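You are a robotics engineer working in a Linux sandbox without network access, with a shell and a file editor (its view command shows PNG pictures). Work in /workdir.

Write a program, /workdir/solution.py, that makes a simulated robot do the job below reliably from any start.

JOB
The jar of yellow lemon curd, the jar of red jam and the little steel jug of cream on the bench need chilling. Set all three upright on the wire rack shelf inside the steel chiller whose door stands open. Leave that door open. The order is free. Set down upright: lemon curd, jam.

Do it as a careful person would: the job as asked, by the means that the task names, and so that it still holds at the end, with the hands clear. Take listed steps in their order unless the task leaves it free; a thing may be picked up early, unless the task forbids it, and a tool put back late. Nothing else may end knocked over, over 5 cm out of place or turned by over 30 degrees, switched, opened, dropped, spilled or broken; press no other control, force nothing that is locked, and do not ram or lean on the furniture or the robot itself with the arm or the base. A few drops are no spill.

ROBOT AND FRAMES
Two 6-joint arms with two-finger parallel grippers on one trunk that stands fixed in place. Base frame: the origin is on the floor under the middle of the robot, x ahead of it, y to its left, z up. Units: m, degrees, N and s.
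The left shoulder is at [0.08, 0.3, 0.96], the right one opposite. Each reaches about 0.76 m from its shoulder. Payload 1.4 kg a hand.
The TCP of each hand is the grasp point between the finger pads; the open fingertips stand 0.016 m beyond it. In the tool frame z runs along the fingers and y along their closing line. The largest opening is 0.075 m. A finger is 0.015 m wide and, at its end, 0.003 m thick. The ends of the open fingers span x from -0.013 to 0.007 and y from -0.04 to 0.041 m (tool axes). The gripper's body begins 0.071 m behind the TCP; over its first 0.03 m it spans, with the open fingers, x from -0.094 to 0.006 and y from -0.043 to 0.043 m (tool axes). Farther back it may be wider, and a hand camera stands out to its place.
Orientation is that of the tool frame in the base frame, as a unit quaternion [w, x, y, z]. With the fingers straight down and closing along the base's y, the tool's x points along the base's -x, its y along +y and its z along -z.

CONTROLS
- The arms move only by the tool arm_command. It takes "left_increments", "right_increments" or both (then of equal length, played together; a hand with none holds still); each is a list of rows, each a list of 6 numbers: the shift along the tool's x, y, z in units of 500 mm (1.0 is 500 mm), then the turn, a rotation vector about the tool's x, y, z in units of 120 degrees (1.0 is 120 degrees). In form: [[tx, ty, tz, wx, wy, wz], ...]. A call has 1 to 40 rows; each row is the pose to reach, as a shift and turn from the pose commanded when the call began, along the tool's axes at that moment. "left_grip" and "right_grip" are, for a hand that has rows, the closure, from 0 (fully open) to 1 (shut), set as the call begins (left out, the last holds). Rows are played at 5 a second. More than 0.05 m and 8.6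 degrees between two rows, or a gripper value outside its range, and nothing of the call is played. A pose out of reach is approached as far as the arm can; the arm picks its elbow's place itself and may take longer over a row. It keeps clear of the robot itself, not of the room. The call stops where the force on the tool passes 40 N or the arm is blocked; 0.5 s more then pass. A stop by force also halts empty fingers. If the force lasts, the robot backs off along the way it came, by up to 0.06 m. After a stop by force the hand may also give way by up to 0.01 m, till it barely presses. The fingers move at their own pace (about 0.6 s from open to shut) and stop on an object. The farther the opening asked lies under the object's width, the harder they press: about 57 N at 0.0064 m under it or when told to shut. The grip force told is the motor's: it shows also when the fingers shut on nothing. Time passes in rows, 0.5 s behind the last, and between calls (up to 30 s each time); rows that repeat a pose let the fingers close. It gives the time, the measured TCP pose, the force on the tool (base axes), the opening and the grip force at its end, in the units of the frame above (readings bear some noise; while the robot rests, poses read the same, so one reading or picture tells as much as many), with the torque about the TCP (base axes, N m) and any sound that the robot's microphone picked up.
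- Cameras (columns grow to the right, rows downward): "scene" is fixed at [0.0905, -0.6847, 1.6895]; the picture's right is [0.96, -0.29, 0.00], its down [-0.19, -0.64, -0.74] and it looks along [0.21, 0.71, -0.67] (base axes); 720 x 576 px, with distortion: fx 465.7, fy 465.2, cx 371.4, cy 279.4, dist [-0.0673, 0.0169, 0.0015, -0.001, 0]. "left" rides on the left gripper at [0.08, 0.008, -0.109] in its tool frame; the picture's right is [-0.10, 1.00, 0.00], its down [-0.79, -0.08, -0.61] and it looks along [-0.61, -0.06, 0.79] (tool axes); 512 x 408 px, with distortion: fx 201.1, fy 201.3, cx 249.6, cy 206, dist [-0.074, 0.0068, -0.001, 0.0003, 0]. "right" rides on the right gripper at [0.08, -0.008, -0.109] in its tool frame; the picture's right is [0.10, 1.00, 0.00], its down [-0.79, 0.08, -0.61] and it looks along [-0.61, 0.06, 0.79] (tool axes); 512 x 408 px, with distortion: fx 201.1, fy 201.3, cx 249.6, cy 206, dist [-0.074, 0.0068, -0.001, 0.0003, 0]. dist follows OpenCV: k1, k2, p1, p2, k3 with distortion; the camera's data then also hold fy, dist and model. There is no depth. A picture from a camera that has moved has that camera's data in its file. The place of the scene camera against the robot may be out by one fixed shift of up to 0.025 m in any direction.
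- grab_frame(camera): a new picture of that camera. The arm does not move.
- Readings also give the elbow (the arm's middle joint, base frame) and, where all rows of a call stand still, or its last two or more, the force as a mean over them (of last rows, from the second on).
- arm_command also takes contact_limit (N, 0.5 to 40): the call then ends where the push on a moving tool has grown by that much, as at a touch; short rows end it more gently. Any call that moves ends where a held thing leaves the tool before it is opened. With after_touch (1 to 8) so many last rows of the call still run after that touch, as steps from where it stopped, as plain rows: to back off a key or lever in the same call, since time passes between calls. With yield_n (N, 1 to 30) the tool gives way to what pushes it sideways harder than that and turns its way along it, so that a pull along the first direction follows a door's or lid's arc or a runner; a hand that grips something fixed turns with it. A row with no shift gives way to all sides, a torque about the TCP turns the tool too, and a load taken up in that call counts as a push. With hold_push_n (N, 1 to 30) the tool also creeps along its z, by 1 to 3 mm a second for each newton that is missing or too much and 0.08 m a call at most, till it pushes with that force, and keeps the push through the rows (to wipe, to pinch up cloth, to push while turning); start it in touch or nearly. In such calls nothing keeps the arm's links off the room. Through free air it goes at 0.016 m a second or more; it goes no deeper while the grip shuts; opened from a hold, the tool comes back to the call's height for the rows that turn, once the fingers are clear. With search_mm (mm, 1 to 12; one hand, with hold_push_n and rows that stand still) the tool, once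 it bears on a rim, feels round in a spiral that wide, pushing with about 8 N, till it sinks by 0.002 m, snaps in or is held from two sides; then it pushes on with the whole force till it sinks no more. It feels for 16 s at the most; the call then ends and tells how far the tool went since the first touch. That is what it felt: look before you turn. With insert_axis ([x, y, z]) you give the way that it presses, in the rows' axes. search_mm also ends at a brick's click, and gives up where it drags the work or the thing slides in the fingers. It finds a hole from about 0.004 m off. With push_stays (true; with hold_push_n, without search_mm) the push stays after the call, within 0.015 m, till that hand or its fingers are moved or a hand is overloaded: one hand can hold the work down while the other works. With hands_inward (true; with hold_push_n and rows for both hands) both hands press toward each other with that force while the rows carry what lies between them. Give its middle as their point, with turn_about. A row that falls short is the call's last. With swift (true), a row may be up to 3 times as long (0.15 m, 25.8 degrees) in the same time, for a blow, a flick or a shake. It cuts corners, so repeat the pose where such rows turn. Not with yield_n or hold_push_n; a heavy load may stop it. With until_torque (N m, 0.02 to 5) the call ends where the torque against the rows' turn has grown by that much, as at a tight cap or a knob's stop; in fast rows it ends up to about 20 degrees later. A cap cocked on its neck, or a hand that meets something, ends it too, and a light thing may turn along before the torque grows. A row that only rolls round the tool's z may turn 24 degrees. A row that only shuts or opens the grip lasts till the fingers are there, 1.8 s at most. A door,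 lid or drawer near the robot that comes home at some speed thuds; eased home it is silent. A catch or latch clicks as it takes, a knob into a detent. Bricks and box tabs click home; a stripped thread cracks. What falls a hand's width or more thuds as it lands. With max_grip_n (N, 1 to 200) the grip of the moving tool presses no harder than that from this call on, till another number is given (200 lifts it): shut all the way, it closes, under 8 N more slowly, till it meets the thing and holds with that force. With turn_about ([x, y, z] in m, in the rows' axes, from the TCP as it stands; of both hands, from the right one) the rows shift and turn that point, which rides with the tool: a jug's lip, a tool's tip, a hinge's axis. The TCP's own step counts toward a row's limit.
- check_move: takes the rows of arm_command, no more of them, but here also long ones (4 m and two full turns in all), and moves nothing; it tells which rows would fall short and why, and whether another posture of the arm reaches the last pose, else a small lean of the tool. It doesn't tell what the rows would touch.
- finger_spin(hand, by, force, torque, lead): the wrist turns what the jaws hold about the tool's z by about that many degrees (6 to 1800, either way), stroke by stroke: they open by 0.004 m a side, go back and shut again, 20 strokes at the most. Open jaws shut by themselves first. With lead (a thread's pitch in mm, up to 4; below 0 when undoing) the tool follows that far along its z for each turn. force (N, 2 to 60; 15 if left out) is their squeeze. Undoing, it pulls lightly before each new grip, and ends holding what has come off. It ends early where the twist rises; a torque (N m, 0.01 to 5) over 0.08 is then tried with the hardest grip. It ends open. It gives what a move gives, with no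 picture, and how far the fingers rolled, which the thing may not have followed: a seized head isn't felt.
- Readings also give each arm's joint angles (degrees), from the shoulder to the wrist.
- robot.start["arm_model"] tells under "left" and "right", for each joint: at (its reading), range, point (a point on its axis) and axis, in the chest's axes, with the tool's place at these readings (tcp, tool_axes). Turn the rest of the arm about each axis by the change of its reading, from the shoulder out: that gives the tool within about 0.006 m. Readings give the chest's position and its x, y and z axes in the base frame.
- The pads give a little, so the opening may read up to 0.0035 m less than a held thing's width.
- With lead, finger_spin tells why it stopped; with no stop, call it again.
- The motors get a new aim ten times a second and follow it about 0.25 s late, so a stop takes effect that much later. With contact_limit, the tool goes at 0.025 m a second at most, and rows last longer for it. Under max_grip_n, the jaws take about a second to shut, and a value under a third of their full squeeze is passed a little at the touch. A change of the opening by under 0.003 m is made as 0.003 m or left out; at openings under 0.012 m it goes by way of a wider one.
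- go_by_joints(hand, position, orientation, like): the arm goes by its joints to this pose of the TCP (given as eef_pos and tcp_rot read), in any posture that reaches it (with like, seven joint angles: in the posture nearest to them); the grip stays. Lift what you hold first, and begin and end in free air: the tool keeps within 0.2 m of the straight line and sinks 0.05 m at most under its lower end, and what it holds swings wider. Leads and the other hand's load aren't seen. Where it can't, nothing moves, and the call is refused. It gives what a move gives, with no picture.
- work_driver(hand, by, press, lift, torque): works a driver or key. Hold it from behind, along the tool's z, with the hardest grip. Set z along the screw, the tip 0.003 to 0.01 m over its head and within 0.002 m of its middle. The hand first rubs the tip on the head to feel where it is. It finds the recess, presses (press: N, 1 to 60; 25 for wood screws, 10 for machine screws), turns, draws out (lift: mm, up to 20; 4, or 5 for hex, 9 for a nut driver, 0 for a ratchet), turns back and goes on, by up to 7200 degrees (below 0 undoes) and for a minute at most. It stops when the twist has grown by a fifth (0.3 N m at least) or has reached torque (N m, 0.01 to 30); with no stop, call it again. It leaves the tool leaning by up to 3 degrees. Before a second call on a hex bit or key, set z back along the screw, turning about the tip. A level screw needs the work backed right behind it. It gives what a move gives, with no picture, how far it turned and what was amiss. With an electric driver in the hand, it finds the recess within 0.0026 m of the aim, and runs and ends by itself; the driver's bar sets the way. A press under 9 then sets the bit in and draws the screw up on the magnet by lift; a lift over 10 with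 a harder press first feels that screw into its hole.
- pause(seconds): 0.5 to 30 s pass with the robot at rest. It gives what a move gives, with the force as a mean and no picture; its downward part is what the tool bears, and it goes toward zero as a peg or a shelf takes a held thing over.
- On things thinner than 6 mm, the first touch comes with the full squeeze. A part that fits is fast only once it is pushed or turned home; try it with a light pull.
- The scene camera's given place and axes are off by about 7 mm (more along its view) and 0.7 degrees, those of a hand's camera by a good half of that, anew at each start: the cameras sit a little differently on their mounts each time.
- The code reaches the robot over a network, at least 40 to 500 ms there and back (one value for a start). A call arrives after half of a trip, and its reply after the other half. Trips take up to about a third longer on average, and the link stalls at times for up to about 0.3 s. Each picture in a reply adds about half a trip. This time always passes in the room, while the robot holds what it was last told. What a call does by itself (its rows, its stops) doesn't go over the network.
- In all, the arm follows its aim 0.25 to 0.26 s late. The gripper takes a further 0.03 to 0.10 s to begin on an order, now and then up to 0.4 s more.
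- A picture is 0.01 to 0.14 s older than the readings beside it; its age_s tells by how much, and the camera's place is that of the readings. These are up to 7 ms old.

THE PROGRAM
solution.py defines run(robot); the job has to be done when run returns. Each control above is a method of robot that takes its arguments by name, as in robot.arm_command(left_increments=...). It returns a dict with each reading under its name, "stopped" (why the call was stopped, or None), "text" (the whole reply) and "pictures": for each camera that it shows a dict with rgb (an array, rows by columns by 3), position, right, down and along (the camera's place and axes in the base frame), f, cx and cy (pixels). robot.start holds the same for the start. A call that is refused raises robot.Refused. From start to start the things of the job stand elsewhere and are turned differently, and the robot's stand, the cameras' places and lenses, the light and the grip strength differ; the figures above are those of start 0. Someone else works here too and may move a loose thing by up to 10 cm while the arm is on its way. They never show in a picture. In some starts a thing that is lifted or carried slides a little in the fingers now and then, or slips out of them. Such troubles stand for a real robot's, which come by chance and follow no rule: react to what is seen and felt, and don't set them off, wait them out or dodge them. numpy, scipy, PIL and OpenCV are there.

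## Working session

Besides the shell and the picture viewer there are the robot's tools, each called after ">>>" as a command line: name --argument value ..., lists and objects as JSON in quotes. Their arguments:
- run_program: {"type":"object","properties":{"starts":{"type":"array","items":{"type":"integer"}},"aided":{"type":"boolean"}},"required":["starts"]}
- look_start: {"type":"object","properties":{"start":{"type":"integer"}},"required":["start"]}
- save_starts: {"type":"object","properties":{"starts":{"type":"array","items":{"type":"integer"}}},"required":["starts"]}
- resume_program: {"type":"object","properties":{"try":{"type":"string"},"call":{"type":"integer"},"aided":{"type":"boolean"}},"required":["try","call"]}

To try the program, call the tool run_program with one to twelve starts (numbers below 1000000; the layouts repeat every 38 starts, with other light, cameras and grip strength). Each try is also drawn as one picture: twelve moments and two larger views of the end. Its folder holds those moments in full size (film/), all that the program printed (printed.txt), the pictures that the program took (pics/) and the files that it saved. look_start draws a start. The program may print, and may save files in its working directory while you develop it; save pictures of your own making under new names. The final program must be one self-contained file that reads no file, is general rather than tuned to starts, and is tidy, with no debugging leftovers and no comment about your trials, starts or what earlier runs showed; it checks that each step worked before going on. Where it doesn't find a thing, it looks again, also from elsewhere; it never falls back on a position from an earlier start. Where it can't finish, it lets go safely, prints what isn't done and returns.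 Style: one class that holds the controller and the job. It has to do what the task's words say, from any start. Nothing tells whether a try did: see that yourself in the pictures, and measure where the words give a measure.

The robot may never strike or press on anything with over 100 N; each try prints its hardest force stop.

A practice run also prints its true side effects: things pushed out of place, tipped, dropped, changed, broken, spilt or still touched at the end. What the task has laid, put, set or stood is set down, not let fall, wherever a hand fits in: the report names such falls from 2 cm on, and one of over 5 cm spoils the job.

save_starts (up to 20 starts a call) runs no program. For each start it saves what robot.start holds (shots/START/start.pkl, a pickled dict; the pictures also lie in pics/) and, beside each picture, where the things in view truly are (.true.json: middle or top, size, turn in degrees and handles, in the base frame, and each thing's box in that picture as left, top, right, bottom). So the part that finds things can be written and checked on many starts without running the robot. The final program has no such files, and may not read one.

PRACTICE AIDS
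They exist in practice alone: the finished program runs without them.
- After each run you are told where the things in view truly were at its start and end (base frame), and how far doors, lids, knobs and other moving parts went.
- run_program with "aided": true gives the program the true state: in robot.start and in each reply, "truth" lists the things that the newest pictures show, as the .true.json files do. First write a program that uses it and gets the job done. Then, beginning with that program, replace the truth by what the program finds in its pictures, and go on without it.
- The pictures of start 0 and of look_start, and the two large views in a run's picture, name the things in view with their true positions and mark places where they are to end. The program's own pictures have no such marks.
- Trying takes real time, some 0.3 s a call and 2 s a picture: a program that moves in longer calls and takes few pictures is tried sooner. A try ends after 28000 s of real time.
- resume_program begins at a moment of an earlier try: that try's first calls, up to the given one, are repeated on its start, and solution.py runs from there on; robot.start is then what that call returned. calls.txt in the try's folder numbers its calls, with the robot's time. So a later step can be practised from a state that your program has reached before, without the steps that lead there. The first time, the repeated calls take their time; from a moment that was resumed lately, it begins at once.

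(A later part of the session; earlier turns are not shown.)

```bash
cd /workdir && cat src/d_job.py | head -520
```

```text
class ChillerJob:
    """The controller of both arms, and the job. A step that has not worked raises a RuntimeError."""

    def __init__(self, robot):
        self.robot, self.state = robot, robot.start
        self.rng = np.random.default_rng(0)
        self.axes, self.origin = np.eye(3), np.zeros(3)
        self.aim = {hand: self.reading(hand) for hand in SIDE}
        self.bias = {hand: (np.zeros(3), np.eye(3)) for hand in SIDE}
        self.things = [SimpleNamespace(name=name, shape=shape, foot=None, handle=0.0, votes=0.0, on_rack=False,
                                       seen=False, tries=0) for name, shape in SHAPES.items()]
        self.mount, self.rest = {hand: self.calibrate(hand) for hand in SIDE}, {}
        self.scene = self.clear_to = self.held = self.way_out = None
        self.busy, self.hold, self.finished = "left", BY_LID, False

    # Where the hands are.

    def reading(self, hand):
        """The tool's place and axes in the base frame, as the motors tell them."""
        axes = Rotation.from_quat(np.roll(self.state[hand + "_tcp_rot"], -1)).as_matrix()
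        return np.array(self.state[hand + "_eef_pos"]), axes

    def tool(self, hand):
        """The tool's place and axes in the room, put right by what its camera last saw."""
        (position, axes), (shift, twist) = self.reading(hand), self.bias[hand]
        return (position - self.origin) @ self.axes + shift, self.axes.T @ axes @ twist

    def pose(self, hand):
        position, axes = self.tool(hand)
        return np.r_[position, Rotation.from_matrix(axes @ LEVEL_TOOL.T).as_euler("ZXY", degrees=True)[[0, 2, 1]]]

    def as_read(self, hand, poses):
        """What the readings are when the tool truly has these poses."""
        shift, twist = self.bias[hand]
        return (poses[..., :3] - shift) @ self.axes.T + self.origin, self.axes @ tool_axes(poses) @ twist.T

    def opening(self, hand):
        return self.state[hand + "_gripper_width"]

    # Room to move.

    def body(self, hand, poses, load=None, opening=FULL_OPENING):
        """The arm's slack to its limits, and balls in the room that cover arm, hand and load."""
        slack, centres, radii = arm_posture(hand, *self.as_read(hand, poses))
        balls = hand_balls(hand, self.hold.width if load else opening)
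        parts = [(centres - self.origin) @ self.axes + self.bias[hand][0],
                 poses[:, None, :3] + balls[:, :3] @ tool_axes(poses).transpose(0, 2, 1)]
        radii = np.r_[radii, balls[:, 3]]
        if load:
            balls = load_balls(load.shape)
            parts.append(foot_under(self.hold, poses)[:, None] + balls[:, :3])
            radii = np.r_[radii, balls[:, 3]]
        return slack, np.concatenate(parts, 1), radii

    def obstacles(self, without=None, wary=False):
        """Boxes and posts to keep off. The bench counts as laden where it isn't known to be clear, or all over."""
        laden = [[[BENCH_EDGE, -2.0, BENCH], [0.0, 0.2, 1.02]]] if wary or self.clear_to is None else []
        if self.clear_to is not None:
            laden += [[[BENCH_EDGE, -2.0, BENCH], [0.0, self.clear_to, 0.937]],
                      [[BENCH_EDGE, -2.0, BENCH], [0.1, self.clear_to - 0.25, 1.04]]]
        posts = [(*thing.foot[:2], 0.042, thing.foot[2] + thing.shape.height)
                 for thing in self.things if thing.foot is not None and thing is not without]
        return np.concatenate([FURNITURE, laden]), posts

    def gaps(self, hand, poses, obstacles, load=None, opening=FULL_OPENING):
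        """For each pose, the room left to the joints, the arm, the camera, the gripper and the load."""
        slack, centres, radii = self.body(hand, poses.reshape(-1, 6), load, opening)
        in_base = centres @ self.axes.T + self.origin
        gap = np.minimum(box_distance(centres, obstacles[0]), post_distance(centres, obstacles[1]))
        gap = np.minimum(gap, post_distance(in_base, MAST))
        gap[:, 3:] = np.minimum(gap[:, 3:], box_distance(in_base[:, 3:], PLATE))
        gap[:, 8:] = np.minimum(gap[:, 8:], post_distance(in_base[:, 8:], SHOULDERS))
        other = OTHER[hand]  # if it is at work, it will be parked before this arm moves
        _, theirs, sizes = self.body(other, (self.rest[other] if other == self.busy else self.pose(other))[None])
        for centre, size in zip(theirs[0, ::3], sizes[::3]):
            gap[:, ::2] = np.minimum(gap[:, ::2], np.linalg.norm(centres[:, ::2] - centre, axis=-1) - size - 0.03)
        parts = np.minimum.reduceat(gap - radii, [0, 12, 16, 46] if load else [0, 12, 16], axis=1)
        return np.c_[slack, parts].reshape(*poses.shape[:-1], -1)

    def lane_risk(self, hand, hold, poses, obstacles, lane):
        """A cost for each pose that grows steeply as its lane of (back, up) steps runs out of room."""
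        steps = np.stack([backed_off(poses, back) + up * RISE for back, up in lane])
        gaps = self.gaps(hand, steps, obstacles, opening=hold.opening).min(0)
        return (np.maximum(1 - gaps / 0.035, 0) ** 4).sum(-1) + UNSAFE * (gaps.min(-1) < 0)

    def route(self, hand, goal, wary=False):
        """Poses that lead to the goal with room to spare. A load stays upright, low and over the bench."""
        ends, obstacles = np.array([self.pose(hand), goal]), self.obstacles(self.held, wary)
        margin, freedom, low, high = 0.045, np.array([1, 1, 1, 300, 300, 0]), -np.inf, np.inf
        if self.held:
            margin, freedom = 0.035, np.array([0.6, 1, 1, 300, 0, 0])
            low, high = ends.min(0) - [0.02, 0.05, 0, 30, 0, 0], ends.max(0) + [0.08, 0.05, 0, 30, 0, 0]
            high = np.maximum(high, low + 0.15 * RISE)

        wanted = np.minimum(self.gaps(hand, ends, obstacles, self.held).min(0), 0.025)

        def judge(vias, count):
            """The cost of each route, and the room that it leaves at the least."""
            nodes = np.insert(vias, [0, vias.shape[1]], ends, axis=1)
            share = np.linspace(0, 1, count)[:, None]
            poses = nodes[:, :-1, None] * (1 - share) + nodes[:, 1:, None] * share
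            gaps = self.gaps(hand, poses, obstacles, self.held)
            toll = 1 + 30 * tightness(gaps, margin)
            if self.held:
                toll += 40 * (poses[..., 2] - low[2]) + 200 * (MID_BENCH - poses[..., 0]).clip(0)
            cost = (path_length(np.diff(nodes, axis=1)) * toll.mean(-1)).sum(1)
            return cost + 150 * (wanted - gaps).max((1, 2, 3)).clip(0), gaps.min((1, 2))

        found = straight = np.linspace(*ends, 5)[None, 1:-1]
        for reach in (0.1, 0.15, 0.2, 0.1, 0.15, 0.25):
            best = straight
            for spread in reach * np.repeat([1, 0.7, 0.5, 0.3, 0.2, 0.1], 3):
                noise = self.rng.normal(size=(40, 3, 6)) * self.rng.random((40, 3, 1)) ** 2
                noise += self.rng.normal(size=(40, 1, 6)) * self.rng.random((40, 3, 6)) ** 2
                vias = np.r_[best, np.clip(best + spread * freedom * noise, low, high)]
                best = vias[[np.argmin(judge(vias, 7)[0])]]
            found = np.r_[found, best]
            cost, least = judge(found, 20)
            if all(least[np.argmin(cost)] > wanted - 0.004):
                break
        if all(least[np.argmin(cost)] > np.minimum(wanted - 0.004, 0.006)):
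            return [*found[np.argmin(cost)], goal]
        if wary:
            return self.route(hand, goal)
        raise RuntimeError(f"there is no free way for the {hand} arm")

    # Moving.

    def lead(self, hand):
        """How far the command lies ahead of the reading, in the tool's axes: the soft joints sag and stick."""
        (position, axes), (aim, aim_axes) = self.reading(hand), self.aim[hand]
        return (aim - position) @ axes, axes.T @ aim_axes

    def play_rows(self, hand, positions, axes):
        aim, aim_axes = self.aim[hand]
        turns = Rotation.from_matrix(aim_axes.T @ axes).as_rotvec(degrees=True)
        nodes = np.r_[np.zeros((1, 6)), np.c_[(positions - aim) @ aim_axes, turns]]
        rows = subdivide(nodes, 0.035) / ([0.5] * 3 + [120] * 3)
        return self.robot.arm_command(**{hand + "_increments": rows.tolist()})

    def step_by_joints(self, hand, positions, axes):
        """A short step with a jar: its weight bends the wrist so far that rows would end as blocked."""
        orientation = np.roll(Rotation.from_matrix(axes[-1]).as_quat(), 1)
        try:
            return self.robot.go_by_joints(hand=hand, position=positions[-1].tolist(), orientation=orientation.tolist(),
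                                           like=list(self.state[hand + "_joint angles"]))
        except self.robot.Refused:
            return self.play_rows(hand, positions, axes)

    def send(self, hand, poses, lead):
        """Goes through these poses in one call, commanding each with the given lead."""
        positions, axes = ahead(self.as_read(hand, poses), lead)
        play = self.step_by_joints if self.held and self.hold is BY_LID else self.play_rows
        self.state = play(hand, positions, axes)
        self.aim[hand] = positions[-1], axes[-1]
        stopped, short = self.state["stopped"], "out of reach" in self.state["text"]
        if stopped or short:
            self.aim[hand] = ahead(self.reading(hand), lead)
        if self.held and abs(self.opening(hand) - self.hold.width) > 0.012:
            thing, self.held = self.held, None
            if stopped:
                self.aim[hand] = self.reading(hand)
            raise RuntimeError(f"the {thing.name} slipped out of the fingers")
        if stopped:
            raise RuntimeError(f"the {hand} arm was {stopped}")
        if short and path_length(self.pose(hand) - poses[-1]) > 0.03:
            raise RuntimeError(f"the {hand} arm can't go any farther this way")

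    def follow(self, hand, nodes, step=0.025, rows=5):
        """Goes through the nodes, and after every few rows takes out the error that the readings show."""
        last = self.pose(hand)
        path = subdivide([last, *nodes], step)
        for part in np.array_split(path, -(-len(path) // rows)):
            fading = np.linspace(1, 0, len(part) + 1)[1:, None]
            self.send(hand, part + (self.pose(hand) - last) * fading, self.lead(hand))
            last = part[-1]
            if np.linalg.norm(self.lead(hand)[0]) > (0.11 if self.held else 0.045):
                raise RuntimeError(f"something is in the way of the {hand} arm")

    def settle(self, hand, goal, tolerance=0.003, tries=6):
        """Corrects until the tool is at the goal; along the fingers' closing line it is twice as strict."""
        for _ in range(tries):
            error = self.pose(hand) - goal
            sideways = error[:3] @ tool_axes(goal)[:, 1]
            if max(np.abs(error[:3]).max(), 2 * abs(sideways), np.abs(error[3:]).max() / 400) < tolerance:
                return
            self.follow(hand, [goal], 0.01, 3)

    def creep(self, hand, goal):
        self.follow(hand, [goal], 0.006, 3)
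        self.settle(hand, goal)

    def travel(self, hand, goal, wary=False):
        self.follow(hand, self.route(hand, goal, wary), 0.008 if self.held else 0.025, 4)
        self.settle(hand, goal, 0.008)

    def step_clear(self, hand):
        """Makes the small move that gives the empty hand and its arm the most room."""
        steps = self.rng.uniform([-0.08, -0.04, -0.03, -15, -25, 0], [0.03, 0.04, 0.06, 15, 5, 0], (800, 6))
        poses = self.pose(hand) + np.linspace(0.15, 1, 5)[:, None, None] * steps
        cost = tightness(self.gaps(hand, poses, self.obstacles(wary=True)), 0.035) ** 2
        self.follow(hand, [poses[-1, np.argmin(cost.mean(0) + 0.1 * path_length(steps))]], 0.012, 3)

    def park(self, hand):
        self.travel(hand, self.rest[hand], wary=True)

    def set_fingers(self, hand, opening):
        order = {hand + "_increments": [[0.0] * 6] * 5, hand + "_grip": 1 - opening / FULL_OPENING}
        self.state = self.robot.arm_command(max_grip_n=self.hold.squeeze, **order)
        if self.state["stopped"]:
            self.aim[hand] = self.reading(hand)

    # Looking.

    def calibrate(self, hand):
        """Where the camera truly sits on the hand, found from the open fingers in its first picture."""
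        picture = self.state["pictures"][hand]
        (position, axes), (tcp, tool) = camera_pose(picture), self.reading(hand)
        view = make_view(picture, (position - tcp) @ tool, tool.T @ axes)
        change, match, _ = register(view, np.zeros(3), np.full(6, 0.003), self.rng, FINGER_EDGES)
        return view.position + change[:3] * (match > 0.2), view.axes

    def picture(self, camera):
        return self.robot.grab_frame(camera=camera)["pictures"][camera]

    def mask_arm(self, view, hand):
        _, centres, radii = self.body(hand, self.pose(hand)[None])
        mask_balls(view, centres[0], radii)

    def look(self, hand, spread=(0.005, 0.02)):
        """A view of the hand's camera, fitted to the furniture; the fit also corrects the hand's pose."""
        tool = tcp, axes = self.tool(hand)
        view = make_view(self.picture(hand), *ahead(tool, self.mount[hand]))
        mask_own_hand(view, tcp, axes, self.opening(hand))
        self.mask_arm(view, OTHER[hand])
        bare = placed_at(view, view.position, view.axes)
        for thing in self.things:
            if thing.foot is not None:
                hide(bare, thing.shape, foot_under(self.hold, self.pose(hand)) if thing is self.held else thing.foot)
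        change, match, count = register(bare, tcp, np.repeat(spread, 3), self.rng)
        if match < 0.5:  # the play in the wrist may have gone over to its other side
            wide = register(bare, tcp, np.repeat((0.01, 0.045), 3), self.rng)
            change, match, count = wide if wide[1] > match + 0.04 else (change, match, count)
        view.fitted = match > (0.3 if count > 60 else 0.45)
        if view.fitted:
            shift, twist = self.bias[hand]
            self.bias[hand] = shift + change[:3], twist @ Rotation.from_rotvec(change[3:] @ axes).as_matrix()
            view = moved(view, change, tcp)
        return add_features(view)

    def look_from_above(self):
        view = make_view(self.picture("scene"), self.scene.position, self.scene.axes)
        for hand in SIDE:
            self.mask_arm(view, hand)
        view.fitted = True
        return add_features(view)

    def find_room(self):
        """Finds the chiller. Should an arm hide it, both hands are drawn in a little and it is looked for again."""
        found = find_chiller(self.robot.start["pictures"]["scene"], self.rng)
        for _ in range(3):
            if found is None:
                for hand in SIDE:
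                    self.follow(hand, [self.pose(hand) - [0.01, 0, 0, 0, 12, 0]], 0.015)
                found = find_chiller(self.picture("scene"), self.rng)
        if found is None:
            raise RuntimeError("the chiller is not in sight")
        self.axes, self.origin, self.scene = found

    def locate(self, views, thing):
        """Looks for the thing about its last place, or else everywhere. A thing that is hidden keeps its place."""
        if thing.foot is not None:
            level = RACK if thing.on_rack else BENCH
            feet, scores = search(views, thing.name, level, thing.foot[1] - 0.13, thing.foot[1] + 0.13)
            near = np.linalg.norm((feet - thing.foot)[:, :2], axis=1) < 0.015
            here = scores[near].max(initial=-1)
            if here > max(scores.max() - 0.08, 0.06):
                thing.foot, thing.seen = feet[near][np.argmax(scores[near])], True
                return
            if here > -0.05 and scores.max() < SURE:
                return
        found = search(views, thing.name, BENCH, -0.9, 0.2), search(views, thing.name, RACK, -0.2, 0.2)
        feet, scores = map(np.concatenate, zip(*found))
        thing.seen, thing.votes = scores.max() > SURE, 0.0
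        thing.foot = feet[np.argmax(scores)] if thing.seen else None
        thing.on_rack = thing.seen and thing.foot[2] == RACK

    def survey(self, spread=(0.005, 0.02)):
        """Finds all things anew with all three cameras."""
        views = [view for view in [self.look(hand, spread) for hand in SIDE] if view.fitted] + [self.look_from_above()]
        for thing in self.things:
            self.locate(views, thing)
            if thing.foot is None:
                continue
            if not thing.on_rack:
                self.clear_to = min(thing.foot[1] - 0.05, self.clear_to or 0.0)
            for view in views:
                if thing.shape is JAR:
                    hide(view, JAR, thing.foot)
                else:
                    self.find_handle(view, thing, sharpen(view, JUG, thing.foot, JUG.doubt))

    def find_handle(self, view, thing, foot):
        thing.votes = thing.votes + handle_votes(view, foot)
        thing.handle = HANDLE_TURNS[np.argmax(thing.votes)]

    def look_closely(self, hand, thing):
        """Measures the place of the thing in front of the hand. Gives False if it doesn't stand there any more."""
        view = self.look(hand, (0.002, 0.008))
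        feet, scores = search([view], thing.name, BENCH, thing.foot[1] - 0.11, thing.foot[1] + 0.11)
        here = scores[np.linalg.norm((feet - thing.foot)[:, :2], axis=1) < 0.013].max(initial=-1)
        if here < max(scores.max() - 0.08, -0.05):
            return False
        thing.foot = sharpen(view, thing.shape, thing.foot, thing.shape.doubt)
        if thing.shape is JUG:
            self.find_handle(view, thing, thing.foot)
        return True

    def measure_sag(self, hand):
        """How much lower the held thing hangs than it would if it had been taken perfectly and hadn't slid."""
        view, shape, grip = self.look(hand), self.held.shape, self.held.grip
        view = placed_at(view, *ahead((grip[:3] + UP, tool_axes(grip)), self.mount[hand]))
        foot = foot_under(self.hold, grip) + UP
        return foot[2] - sharpen(view, shape, foot - 0.004 * UP, (0.006, 0.002, 0.012), shape.steady_from)[2]

    def choose_rest(self, hand):
        """A pose near the shoulder, with room all round, from which the camera overlooks the bench."""
        shoulder = (np.array([0.06, 0.3 * SIDE[hand], 0.0]) - self.origin) @ self.axes
        facing = np.degrees(np.arctan2(-0.25 - shoulder[1], -0.05 - shoulder[0]))
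        spans = np.arange(-60, 61, 6.0), np.arange(0.18, 0.37, 0.03), [1.08, 1.11, 1.14, 1.17]
        swing, reach, height = lattice(*spans).reshape(-1, 3).T
        way = np.radians(swing)
        places = np.stack([shoulder[0] + reach * np.cos(way), shoulder[1] + reach * np.sin(way), height], -1)
        poses = make_poses(places, np.degrees(np.arctan2(-0.25 - places[:, 1], 0.25 - places[:, 0])), 38.0)
        room = np.minimum(self.gaps(hand, poses, self.obstacles()).min(-1), 0.05)
        return poses[np.argmax(room - 0.05 * reach - 0.05 * height - 2e-4 * np.abs(swing - 0.3 * facing))]

    def choose_outlook(self, hand, point, heading):
        """The least risky pose, clear of all that may stand on the bench, in which the fingers point at this spot."""
        spans = [0.1, 0.13, 0.16, 0.2], [-30, -15, 0, 15, 30], [5, 15, 25, 35, 45, 60]
        distance, swing, pitch = lattice(*spans).reshape(-1, 3).T
        poses = make_poses(point, heading + swing, pitch)
        poses[:, :3] -= distance[:, None] * tool_axes(poses)[:, :, 2]
        risk = tightness(self.gaps(hand, poses, self.obstacles(wary=True)), 0.035)
        risk += distance + np.abs(swing) / 300 + np.abs(pitch - 28) / 300
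        return risk.min(), poses[np.argmin(risk)]

    def look_around(self):
        """Looks along the bench from close by, a stretch at a time, until no thing is missing."""
        for y in (-0.25, 0.0, -0.5, 0.12, -0.7):
            if all(thing.foot is not None for thing in self.things):
                break
            outlooks = {hand: self.choose_outlook(hand, np.array([-0.05, y, 0.96]), self.rest[hand][3]) for hand in SIDE}
            hand = min(SIDE, key=lambda hand: outlooks[hand][0])
            if outlooks[hand][0] < 0.8:
                self.employ(hand)
                self.travel(hand, outlooks[hand][1], wary=True)
                self.survey()

    # Planning.

    def bench_options(self, hand, thing, hold, feet, pitches):
        """Grips on the thing, were it at these feet, by foot, heading and pitch, and their risks."""
        poses = grip_poses(hold, feet[:, None, None], HEADINGS[:, None], np.array(pitches, float))
        lane = [(0.0, 0.0), (0.03, 0.0), (0.06, 0.0), (0.085, 0.01), (0.01, 0.03)]
        return poses, self.lane_risk(hand, hold, poses, self.obstacles(thing), lane) + (HEADINGS[:, None] / 400) ** 2

    def best_grip(self, hand, thing, hold, pitches):
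        poses, risk = self.bench_options(hand, thing, hold, thing.foot[None], pitches)
        risk += handle_risk(hold, thing.handle - HEADINGS[:, None])
        best = np.unravel_index(np.argmin(risk), risk.shape)
        return risk[best] + hold.risk + 0.05 * (hand != self.busy), poses[best]

    def best_entry(self, hand, hold, slot, slots):
        """The least risky pose for setting a thing in this slot, even with jars in all the others."""
        posts = [(*other[:2], 0.042, RACK + JAR.height) for other in slots if other is not slot]
        poses = grip_poses(hold, slot, np.arange(-48.0, 49.0, 3.0), hold.rack_pitch)
        lane = [(0.0, 0.0), (0.03, 0.01), (0.07, 0.014), (0.11, 0.014), (0.15, 0.014)]
        risk = self.lane_risk(hand, hold, poses, (FURNITURE, posts), lane) + (poses[:, 3] / 150) ** 2
        return risk.min(), poses[np.argmin(risk)]

    def relays(self, thing, entries):
        """Ways to set the thing elsewhere on the bench, from where a hand can take it to its slot."""
        feet = lattice([-0.08, -0.06], np.arange(0.08, self.clear_to + 0.05, -0.04), [BENCH]).reshape(-1, 3)
        feet = feet[post_distance(feet + 0.05 * UP, self.obstacles(thing)[1]) > 0.06]
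        if len(feet) == 0:
            return
        firm = thing.shape.holds[0]
        onward = np.min([self.bench_options(hand, thing, firm, feet, firm.pitches[:2])[1].min(-1) + entries[hand][0]
                         for hand in SIDE], 0)
        onward += 0.2 * np.abs(feet - thing.foot)[:, 1:2]
        for hand, hold in product(SIDE, thing.shape.holds):
            poses, risks = self.bench_options(hand, thing, hold, feet, hold.pitches)
            for index, pitch in enumerate(hold.pitches):
                risk, grip = self.best_grip(hand, thing, hold, [pitch])
                spin = HEADINGS[:, None] - grip[3]
                total = risk + risks[:, :, index, None] + onward[:, None, :] + (spin / 500) ** 2
                total += handle_risk(firm, thing.handle + spin - HEADINGS)
                foot, heading, _ = np.unravel_index(np.argmin(total), total.shape)
                yield SimpleNamespace(thing=thing, risk=total.min() + 0.25, hand=hand, hold=hold, grip=grip,
                                      target=poses[foot, heading, index])

    def share_rack(self):
        """The places on the rack that are taken, and as many free ones as are still needed."""
        taken = [thing.foot for thing in self.things if thing.on_rack]
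        free = []
        for y in sorted(np.arange(-0.15, 0.151, 0.005), key=lambda y: np.abs(y - SLOT_SIDES).min()):
            slot = np.array([SLOT_DEPTH, y, RACK])
            if len(taken + free) < len(self.things) and all(np.linalg.norm(slot - foot) > 0.1 for foot in taken + free):
                free.append(slot)
        return taken, free

    def plan(self, first=None):
        """Shares the free slots out among the waiting things, and gives the move for the first, or else the easiest."""
        things, (taken, slots) = self.waiting(), self.share_rack()
        if not slots:
            raise RuntimeError("there is no room left on the rack")
        moves = {}
        for thing in things:
            hold = thing.shape.holds[0]
            grips = {hand: self.best_grip(hand, thing, hold, hold.pitches[:2]) for hand in SIDE}
            for index, slot in enumerate(slots):
                entries = {hand: self.best_entry(hand, hold, slot, slots + taken) for hand in SIDE}
                hand = min(SIDE, key=lambda hand: grips[hand][0] + entries[hand][0])
                moves[thing.name, index] = SimpleNamespace(
                    thing=thing, risk=grips[hand][0] + entries[hand][0], hand=hand, hold=hold, grip=grips[hand][1],
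                    target=entries[hand][1], entries=entries, least=min(entry[0] for entry in entries.values()))

        def effort(share):
            return sum(min(move.risk, move.least + 0.45) + 0.05 * abs(move.target[1] - move.grip[1]) for move in share)

        def turn_of(move):
            thing = move.thing
            return thing is not first, move.risk - move.least + 0.15 * (thing.shape is JUG) + 0.1 * thing.tries

        orders = permutations(range(len(slots)), min(len(slots), len(things)))
        shares = [[moves[thing.name, index] for thing, index in zip(things, order)] for order in orders]
        move = min(min(shares, key=effort), key=turn_of)
        if move.risk > move.least + 0.3:
            move = min([move, *self.relays(move.thing, move.entries)], key=lambda move: move.risk)
        return move

    # The job.

    def employ(self, hand):
        """Gets the other arm out of the way."""
        if self.busy == OTHER[hand]:
            self.park(self.busy)
        self.busy = hand

    def approach(self, hand, thing, grip):
        """Slides the open fingers round the thing, looking before each step, and gives the pose that they reach."""
        hold, start = self.hold, backed_off(grip, 0.085) + 0.01 * RISE
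        self.travel(hand, start)
        self.set_fingers(hand, hold.opening)
        for distance in (0.058, 0.036, hold.short):
            if not self.look_closely(hand, thing):
                raise RuntimeError(f"the {thing.name} is no longer where it was")
            if handle_risk(hold, thing.handle - grip[3]) > 1.5:
                raise RuntimeError("the jug's handle is in the way")
            grip, self.way_out = grip_poses(hold, thing.foot, grip[3], grip[4]), start
            self.creep(hand, backed_off(grip, distance - hold.short))
        return grip

    def pick(self, hand, thing, grip):
        """Takes the thing, lifts it just clear, and brings it away from the cabinets and the bench's edge."""
        grip, hold = self.approach(hand, thing, grip), self.hold
        thing.free_lead = self.lead(hand)
        self.set_fingers(hand, 0.0)
        if hold is BY_LID and self.opening(hand) > hold.width + 0.002:  # on the shoulder, under the lid
            grip = grip + (self.opening(hand) - hold.width + 0.004) * RISE
            self.set_fingers(hand, hold.opening)
            self.creep(hand, grip)
            self.set_fingers(hand, 0.0)
        if abs(self.opening(hand) - hold.width) > hold.slack:
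            raise RuntimeError(f"the fingers did not close properly on the {thing.name}")
        self.held, self.way_out, thing.grip = thing, None, grip
        self.settle(hand, grip + 0.015 * RISE, 0.005, 10)
        inward = np.clip(thing.foot[0], -0.1, -0.05) - thing.foot[0]
        self.follow(hand, [grip + [inward, 0, 0.025, 0, 0, 0]], 0.007, 3)

    def put(self, hand, target):
        """Carries the held thing to the target, sets it down there and draws the hand back."""
        thing, on_rack = self.held, target[2] > RACK
        front = backed_off(target, 0.135 / np.cos(np.radians(target[3]))) if on_rack else target + 0.02 * RISE
        self.travel(hand, front + 0.016 * RISE)
        sag = np.clip(self.measure_sag(hand), -0.004, 0.02)
        clear = min(sag + 0.014, 0.026) * RISE
        self.settle(hand, front + clear)
        self.way_out = front + clear if on_rack else backed_off(target, 0.085) + 0.01 * RISE
        self.creep(hand, target + clear)
        thing.foot, thing.on_rack, thing.seen, thing.votes = foot_under(self.hold, target), on_rack, False, 0.0
        thing.handle += target[3] - thing.grip[3]
        self.set_down(hand, target + sag * RISE)
        self.withdraw(hand)

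    def set_down(self, hand, target):
        """Lowers the held thing, hands its weight over to what it stands on, and opens the fingers."""
        below = target - 0.004 * RISE
        self.follow(hand, [below], 0.004, 2)
        loaded, free = self.lead(hand), self.held.free_lead
        unbend = Rotation.from_matrix(loaded[1].T @ free[1]).as_rotvec()
        for share in (0.33, 0.67, 1.0):
            twist = loaded[1] @ Rotation.from_rotvec(share * unbend).as_matrix()
            self.send(hand, below[None], (loaded[0] + share * (free[0] - loaded[0]), twist))
        self.held = None
        self.send(hand, np.r_[below[:2], self.pose(hand)[2], below[3:]][None], free)
        self.set_fingers(hand, self.hold.opening)

    def withdraw(self, hand):
        """Draws the hand straight back, out of the chiller or off the thing that stands between its fingers."""
        if self.way_out is not None:
            pose = self.pose(hand) * [1, 1, 1, 1, 1, 0]
            distance = min(np.linalg.norm((pose - self.way_out)[:3]), 0.045)
            self.follow(hand, [backed_off(pose, distance) + 0.004 * RISE], 0.005, 2)
            self.follow(hand, [self.way_out], 0.012, 2)
            self.way_out = None
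        if not self.held and self.opening(hand) < FULL_OPENING - 0.003:
```

```bash
cd /workdir && sed -n 520,620p src/d_job.py; cat dev/run_final.py; cat build.py; cat dev/tail.py; cat dev/calls.py; cat dev/show2.py; cat dev/sub.py; ls runs | tail -20
```

```text
        if not self.held and self.opening(hand) < FULL_OPENING - 0.003:
            self.set_fingers(hand, FULL_OPENING)

    def recover(self):
        """After a step that failed: puts back what is held, frees the hand, and looks at everything again."""
        hand = self.busy
        if not self.held:
            self.set_fingers(hand, self.hold.opening)
            self.send(hand, self.pose(hand)[None], (np.zeros(3), np.eye(3)))
        self.withdraw(hand)
        if self.held:
            self.put(hand, self.held.grip)
        self.step_clear(hand)
        self.survey()

    def shift(self):
        """Has a close look at the thing that is next and, if the plan still holds then, moves it."""
        move = self.plan()
        thing, hand, planned = move.thing, move.hand, move.thing.foot
        thing.tries += 1
        self.employ(hand)
        outlook = self.choose_outlook(hand, thing.foot + 0.6 * thing.shape.height * UP, move.grip[3])[1]
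        self.travel(hand, outlook, wary=True)
        self.survey()
        if thing.foot is None or np.linalg.norm(thing.foot - planned) > 0.04:
            return
        move = self.plan(thing)
        if move.risk > UNSAFE:
            move.thing.tries += 3
            raise RuntimeError(f"the fingers have no room to take the {move.thing.name}")
        if move.hand == hand and move.thing is thing:
            self.hold = move.hold
            self.pick(hand, thing, move.grip)
            self.put(hand, move.target)
            self.survey()
            if not thing.seen:
                raise RuntimeError(f"the {thing.name} is not seen where it was set down")

    def waiting(self):
        return [thing for thing in self.things if thing.foot is not None and not thing.on_rack and thing.tries < MOST_TRIES]

    def get_ready(self):
        self.find_room()
        for hand in SIDE:
            self.rest[hand] = self.choose_rest(hand)
            self.step_clear(hand)
            self.park(hand)
        self.survey((0.01, 0.045))

    def advance(self):
        """Moves one more thing or, if none is left on the bench, gets the hands clear and checks the whole."""
        self.look_around()
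        if self.waiting():
            self.shift()
        else:
            self.park(self.busy)
            self.survey()
            self.finished = not self.waiting()

    def let_go(self):
        """Sets a thing that is still held down where it is, and gets the hand clear."""
        hand, pose = self.busy, self.pose(self.busy)
        if self.held:
            pose[2] = (RACK if pose[2] > RACK and pose[0] > 0.03 else BENCH) + self.hold.height
            self.way_out, self.held.seen = backed_off(pose, 0.085) + 0.01 * RISE, False
            self.set_down(hand, pose)
        self.set_fingers(hand, self.hold.opening)
        self.withdraw(hand)
        self.park(hand)

    def attempt(self, step, times=1):
        """Whether the step has worked within so many tries."""
        for _ in range(times):
            try:
                step()
                return True
            except (RuntimeError, self.robot.Refused) as trouble:
                print(f"Trouble: {trouble}.")
        return False

    def work(self):
        if self.attempt(self.get_ready, 3):
            for _ in range(MOST_ROUNDS):
                if self.finished or not (self.attempt(self.advance) or self.attempt(self.recover, 3)):
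                    break
            if not self.finished:
                self.attempt(self.let_go, 3)
        for thing in self.things:
            if not (thing.on_rack and thing.seen):
                print(f"Not done: the {thing.name} has not been seen to stand on the rack.")


def run(robot):
    ChillerJob(robot).work()
import sys,glob
src=''.join(open(f).read() for f in sorted(glob.glob('/workdir/src/*.py')))
mode=sys.argv[1]
parts={'truth':['tail','tail_truth','run_truth'],'dev':['tail','run_dev'],'final':['run_final']}[mode]
open('/workdir/core.py','w').write(src)
open('/workdir/solution.py','w').write(src+''.join(open(f'/workdir/dev/{p}.py').read() for p in parts))


import pickle, time, traceback
TRUE = {'lemon curd': 'lemon curd jar', 'jam': 'strawberry jam jar', 'jug': 'little milk jug'}
def mm(v): return '(' + ' '.join(f'{x * 1e3:.0f}' for x in np.ravel(v)) + ')'


class Dev(ChillerJob):
    def setup(self):
        self.log = []; self.T = {}; self.calls = []; self.lines = []; self.now = {}
        self.note(self.robot.start); self.frame()
    def frame(self):
        d = self.T.get('blast chiller door')
        if d and not hasattr(self, 'tyaw'):
            pv = np.array(d['pivot']); v = pv[:2] - np.array(d['centre'][:2])
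            self.tyaw = round(np.degrees(np.arctan2(v[1], v[0]) - np.arctan2(.017, .247)) / 5) * 5
            self.torigin = (pv + turn('z', self.tyaw) @ [0.037, -0.246, 0]) * [1, 1, 0]
    def say(self, *a, loud=False):
        line = f"{self.state['time_s']:.0f} " + ' '.join(str(x) for x in a); self.lines.append(line)
        if loud: print(line)
    def note(self, r):
        now = {t['name']: t for t in r.get('truth') or []}
        for n, t in now.items():
            old = self.T.get(n)
            if old and 'centre' in t and not (self.held and TRUE[self.held.name] == n):
                d = np.subtract(t['centre'], old['centre'])
                if np.abs(d).max() > 0.004 and not (t['centre'][2] > 1.06 > old['centre'][2]) and not (n in TRUE.values() and old['centre'][2] > 1.06):
                    self.say('MOVED', n[:18], mm(d @ turn('z', getattr(self, 'tyaw', 0))), 'tilt', t.get('tilt'), self.stage(), loud=True)
        self.T.update(now); self.frame(); return now
    def truth(self, name, T=None):
        t = (T or self.T).get(TRUE[name])
        if t is None or not hasattr(self, 'tyaw'): return None
        c = np.array(t['centre']); c[2] -= SHAPES[name].height / 2
        if name == 'jug': c -= 0.0095 * np.array([np.cos(np.radians(t['yaw'])), np.sin(np.radians(t['yaw'])), 0])
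        return (c - self.torigin) @ turn('z', self.tyaw), t['yaw'] - self.tyaw, t['tilt']
    def picture(self, camera):
        r = self.robot.grab_frame(camera=camera); self.now = self.note(r); self.last = r['pictures'][camera]
        return self.last
    def record(self, camera, view):
        p = {k: v for k, v in self.last.items() if k != 'rgb'}; p['png'] = cv2.imencode('.png', self.last['rgb'])[1]
        self.log.append(dict(camera=camera, picture=p, position=view.position, axes=view.axes, fitted=view.fitted, free=np.packbits(view.free), stage=self.stage(),
            poses={h: self.pose(h) for h in SIDE}, opening={h: self.opening(h) for h in SIDE}, bias=dict(self.bias), room=(self.axes, self.origin), held=self.held and self.held.name, mount=self.mount,
            grip=self.held and self.held.grip, truth={n: self.truth(n) for n in TRUE}, fresh=[n for n in TRUE if TRUE[n] in self.now], belief={t.name: (t.foot, t.handle) for t in self.things}, time=self.state['time_s']))
    def stage(self):
        return (['end'] + [f.name for f in traceback.extract_stack() if f.name in ('survey', 'pick', 'approach', 'put', 'work', 'recover', 'shift', 'set_down', 'withdraw', 'park', 'step_clear')])[-1]
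    def look(self, hand, *a, **k):
        before = self.bias[hand]
        view = super().look(hand, *a, **k); self.record(hand, view)
        self.say(f'#{len(self.log) - 1} look', self.stage(), hand, view.fitted, mm(self.bias[hand][0] - before[0]), Rotation.from_matrix(before[1].T @ self.bias[hand][1]).as_rotvec(degrees=True).round(1), loud=not view.fitted)
        return view
    def look_from_above(self):
        view = super().look_from_above(); self.record('scene', view); return view
    def compare(self, thing, what, limit):
        t = self.truth(thing.name)
        if thing.foot is None: return self.say(what, thing.name, 'LOST', loud=True)
        if t is None: return self.say(what, thing.name, thing.foot.round(3))
        e = thing.foot - t[0]; h = (thing.handle - t[1] + 180) % 360 - 180 if thing.shape is JUG and not thing.on_rack else 0
        self.say(what, thing.name, mm(e), f'handle {h:.0f}' if h else '', f'tilt {t[2]}' if t[2] else '', loud=TRUE[thing.name] in self.now and (np.abs(e).max() > limit or abs(h) > 25 and what == 'close'))
    def survey(self, *a):
        super().survey(*a)
        for thing in self.things: self.compare(thing, 'survey', 0.02)
    def look_closely(self, hand, thing):
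        ok = super().look_closely(hand, thing); self.compare(thing, 'close', 0.008); return ok
    def measure_sag(self, hand):
        sag = super().measure_sag(hand); t = self.truth(self.held.name)
        self.say('sag', self.held.name, mm(sag), t and (mm(foot_under(self.hold, self.pose(hand)) - t[0]), t[2]), loud=abs(sag) > 0.006); return sag
    def set_fingers(self, hand, opening):
        super().set_fingers(hand, opening); self.say('grip', opening, self.opening(hand), self.pose(hand).round(3))
    def plan(self, first=None):
        m = super().plan(first)
        self.say(f"PLAN {m.thing.name} {m.hand[0]} {m.risk:.2f} {'TIPS' if m.hold is BY_TIPS else ''}{mm(m.grip[:2])} h{m.grip[3]:.0f} p{m.grip[4]:.0f} -> {'rack' if m.target[2] > RACK else 'RELAY'} {mm(m.target[1])} h{m.target[3]:.0f}", loud=bool(first) and (m.risk > 0.4 or m.target[2] < RACK)); return m
    def route(self, hand, goal, wary=False):
        r = super().route(hand, goal, wary)
        g = self.gaps(hand, subdivide([self.pose(hand), *r], 0.01), self.obstacles(self.held), self.held).min(0)
        self.say('route', self.stage(), hand, mm(g), np.array(r).round(2).tolist()); return r
    def send(self, hand, poses, lead):
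        try:
            super().send(hand, poses, lead)
        finally:
            self.calls.append((self.state['time_s'], hand, self.stage(), poses[-1], self.pose(hand), lead[0], self.opening(hand), self.state[hand + '_contact_force'], self.held and self.held.name))
            self.slip_pose = poses[-1]
            extra = [l for l in self.state['text'].split('\n') if 'out of reach' in l or l.startswith('heard')]
            if extra or self.state['stopped']: self.say('TEXT', self.stage(), (self.state['stopped'] or '')[15:60], mm(poses[-1][:3]), [l[:12] + l[l.find('('):][:60] for l in extra], loud=True)
import sys,pickle,numpy as np
np.set_printoptions(suppress=True,linewidth=200)
log,calls=pickle.load(open(f'/workdir/runs/{sys.argv[1]}/log.pkl','rb'))
a,b=float(sys.argv[2]),float(sys.argv[3])
for t,h,st,goal,pose,lead,w,F,held in calls:
    if a<=t<=b: e=pose-goal; print(f"{t:.1f} {h[0]} {st} goal {goal[:3].round(3)} {goal[3:5].round()} err {(e[:3]*1e3).round()} {e[3:].round(1)} lead {(lead*1e3).round()} w {w} F {np.round(F)}")
from show import *
# usage: name RUN:idx ...   green = truth, magenta = belief after this look
name=sys.argv[1]; ims=[]
for a in sys.argv[2:]:
    r,i=a.split(':'); L=load(r); e=L[int(i)]; v=view(e); t=e['truth'][name]; b=L[min(int(i)+1,len(L)-1)]['belief'][name][0]
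    ims.append(crop(e,v,name,t[0],marks=False)[0]); o,dots=crop(e,v,name,t[0])
    if b is not None: dots(outline(v,SHAPES[name],b[None])[0][0],(255,0,255))
    ims.append(o)
save(ims,cols=4)
def sub(path, old, new):
    s=open(path).read(); assert s.count(old)==1,(old,s.count(old)); open(path,'w').write(s.replace(old,new))
A,B,C,D,T='src/a_geometry.py','src/b_vision.py','src/c_things.py','src/d_job.py','dev/tail.py'
029_start81
029_start83
029_start84
029_start85
030_start79
031_start79
032_start79
033_start79
034_start79
035_start79
036_start79
037_start79
038_start79
039_start79
040_start79
041_start79
042_start103
042_start109
042_start113
042_start82
```

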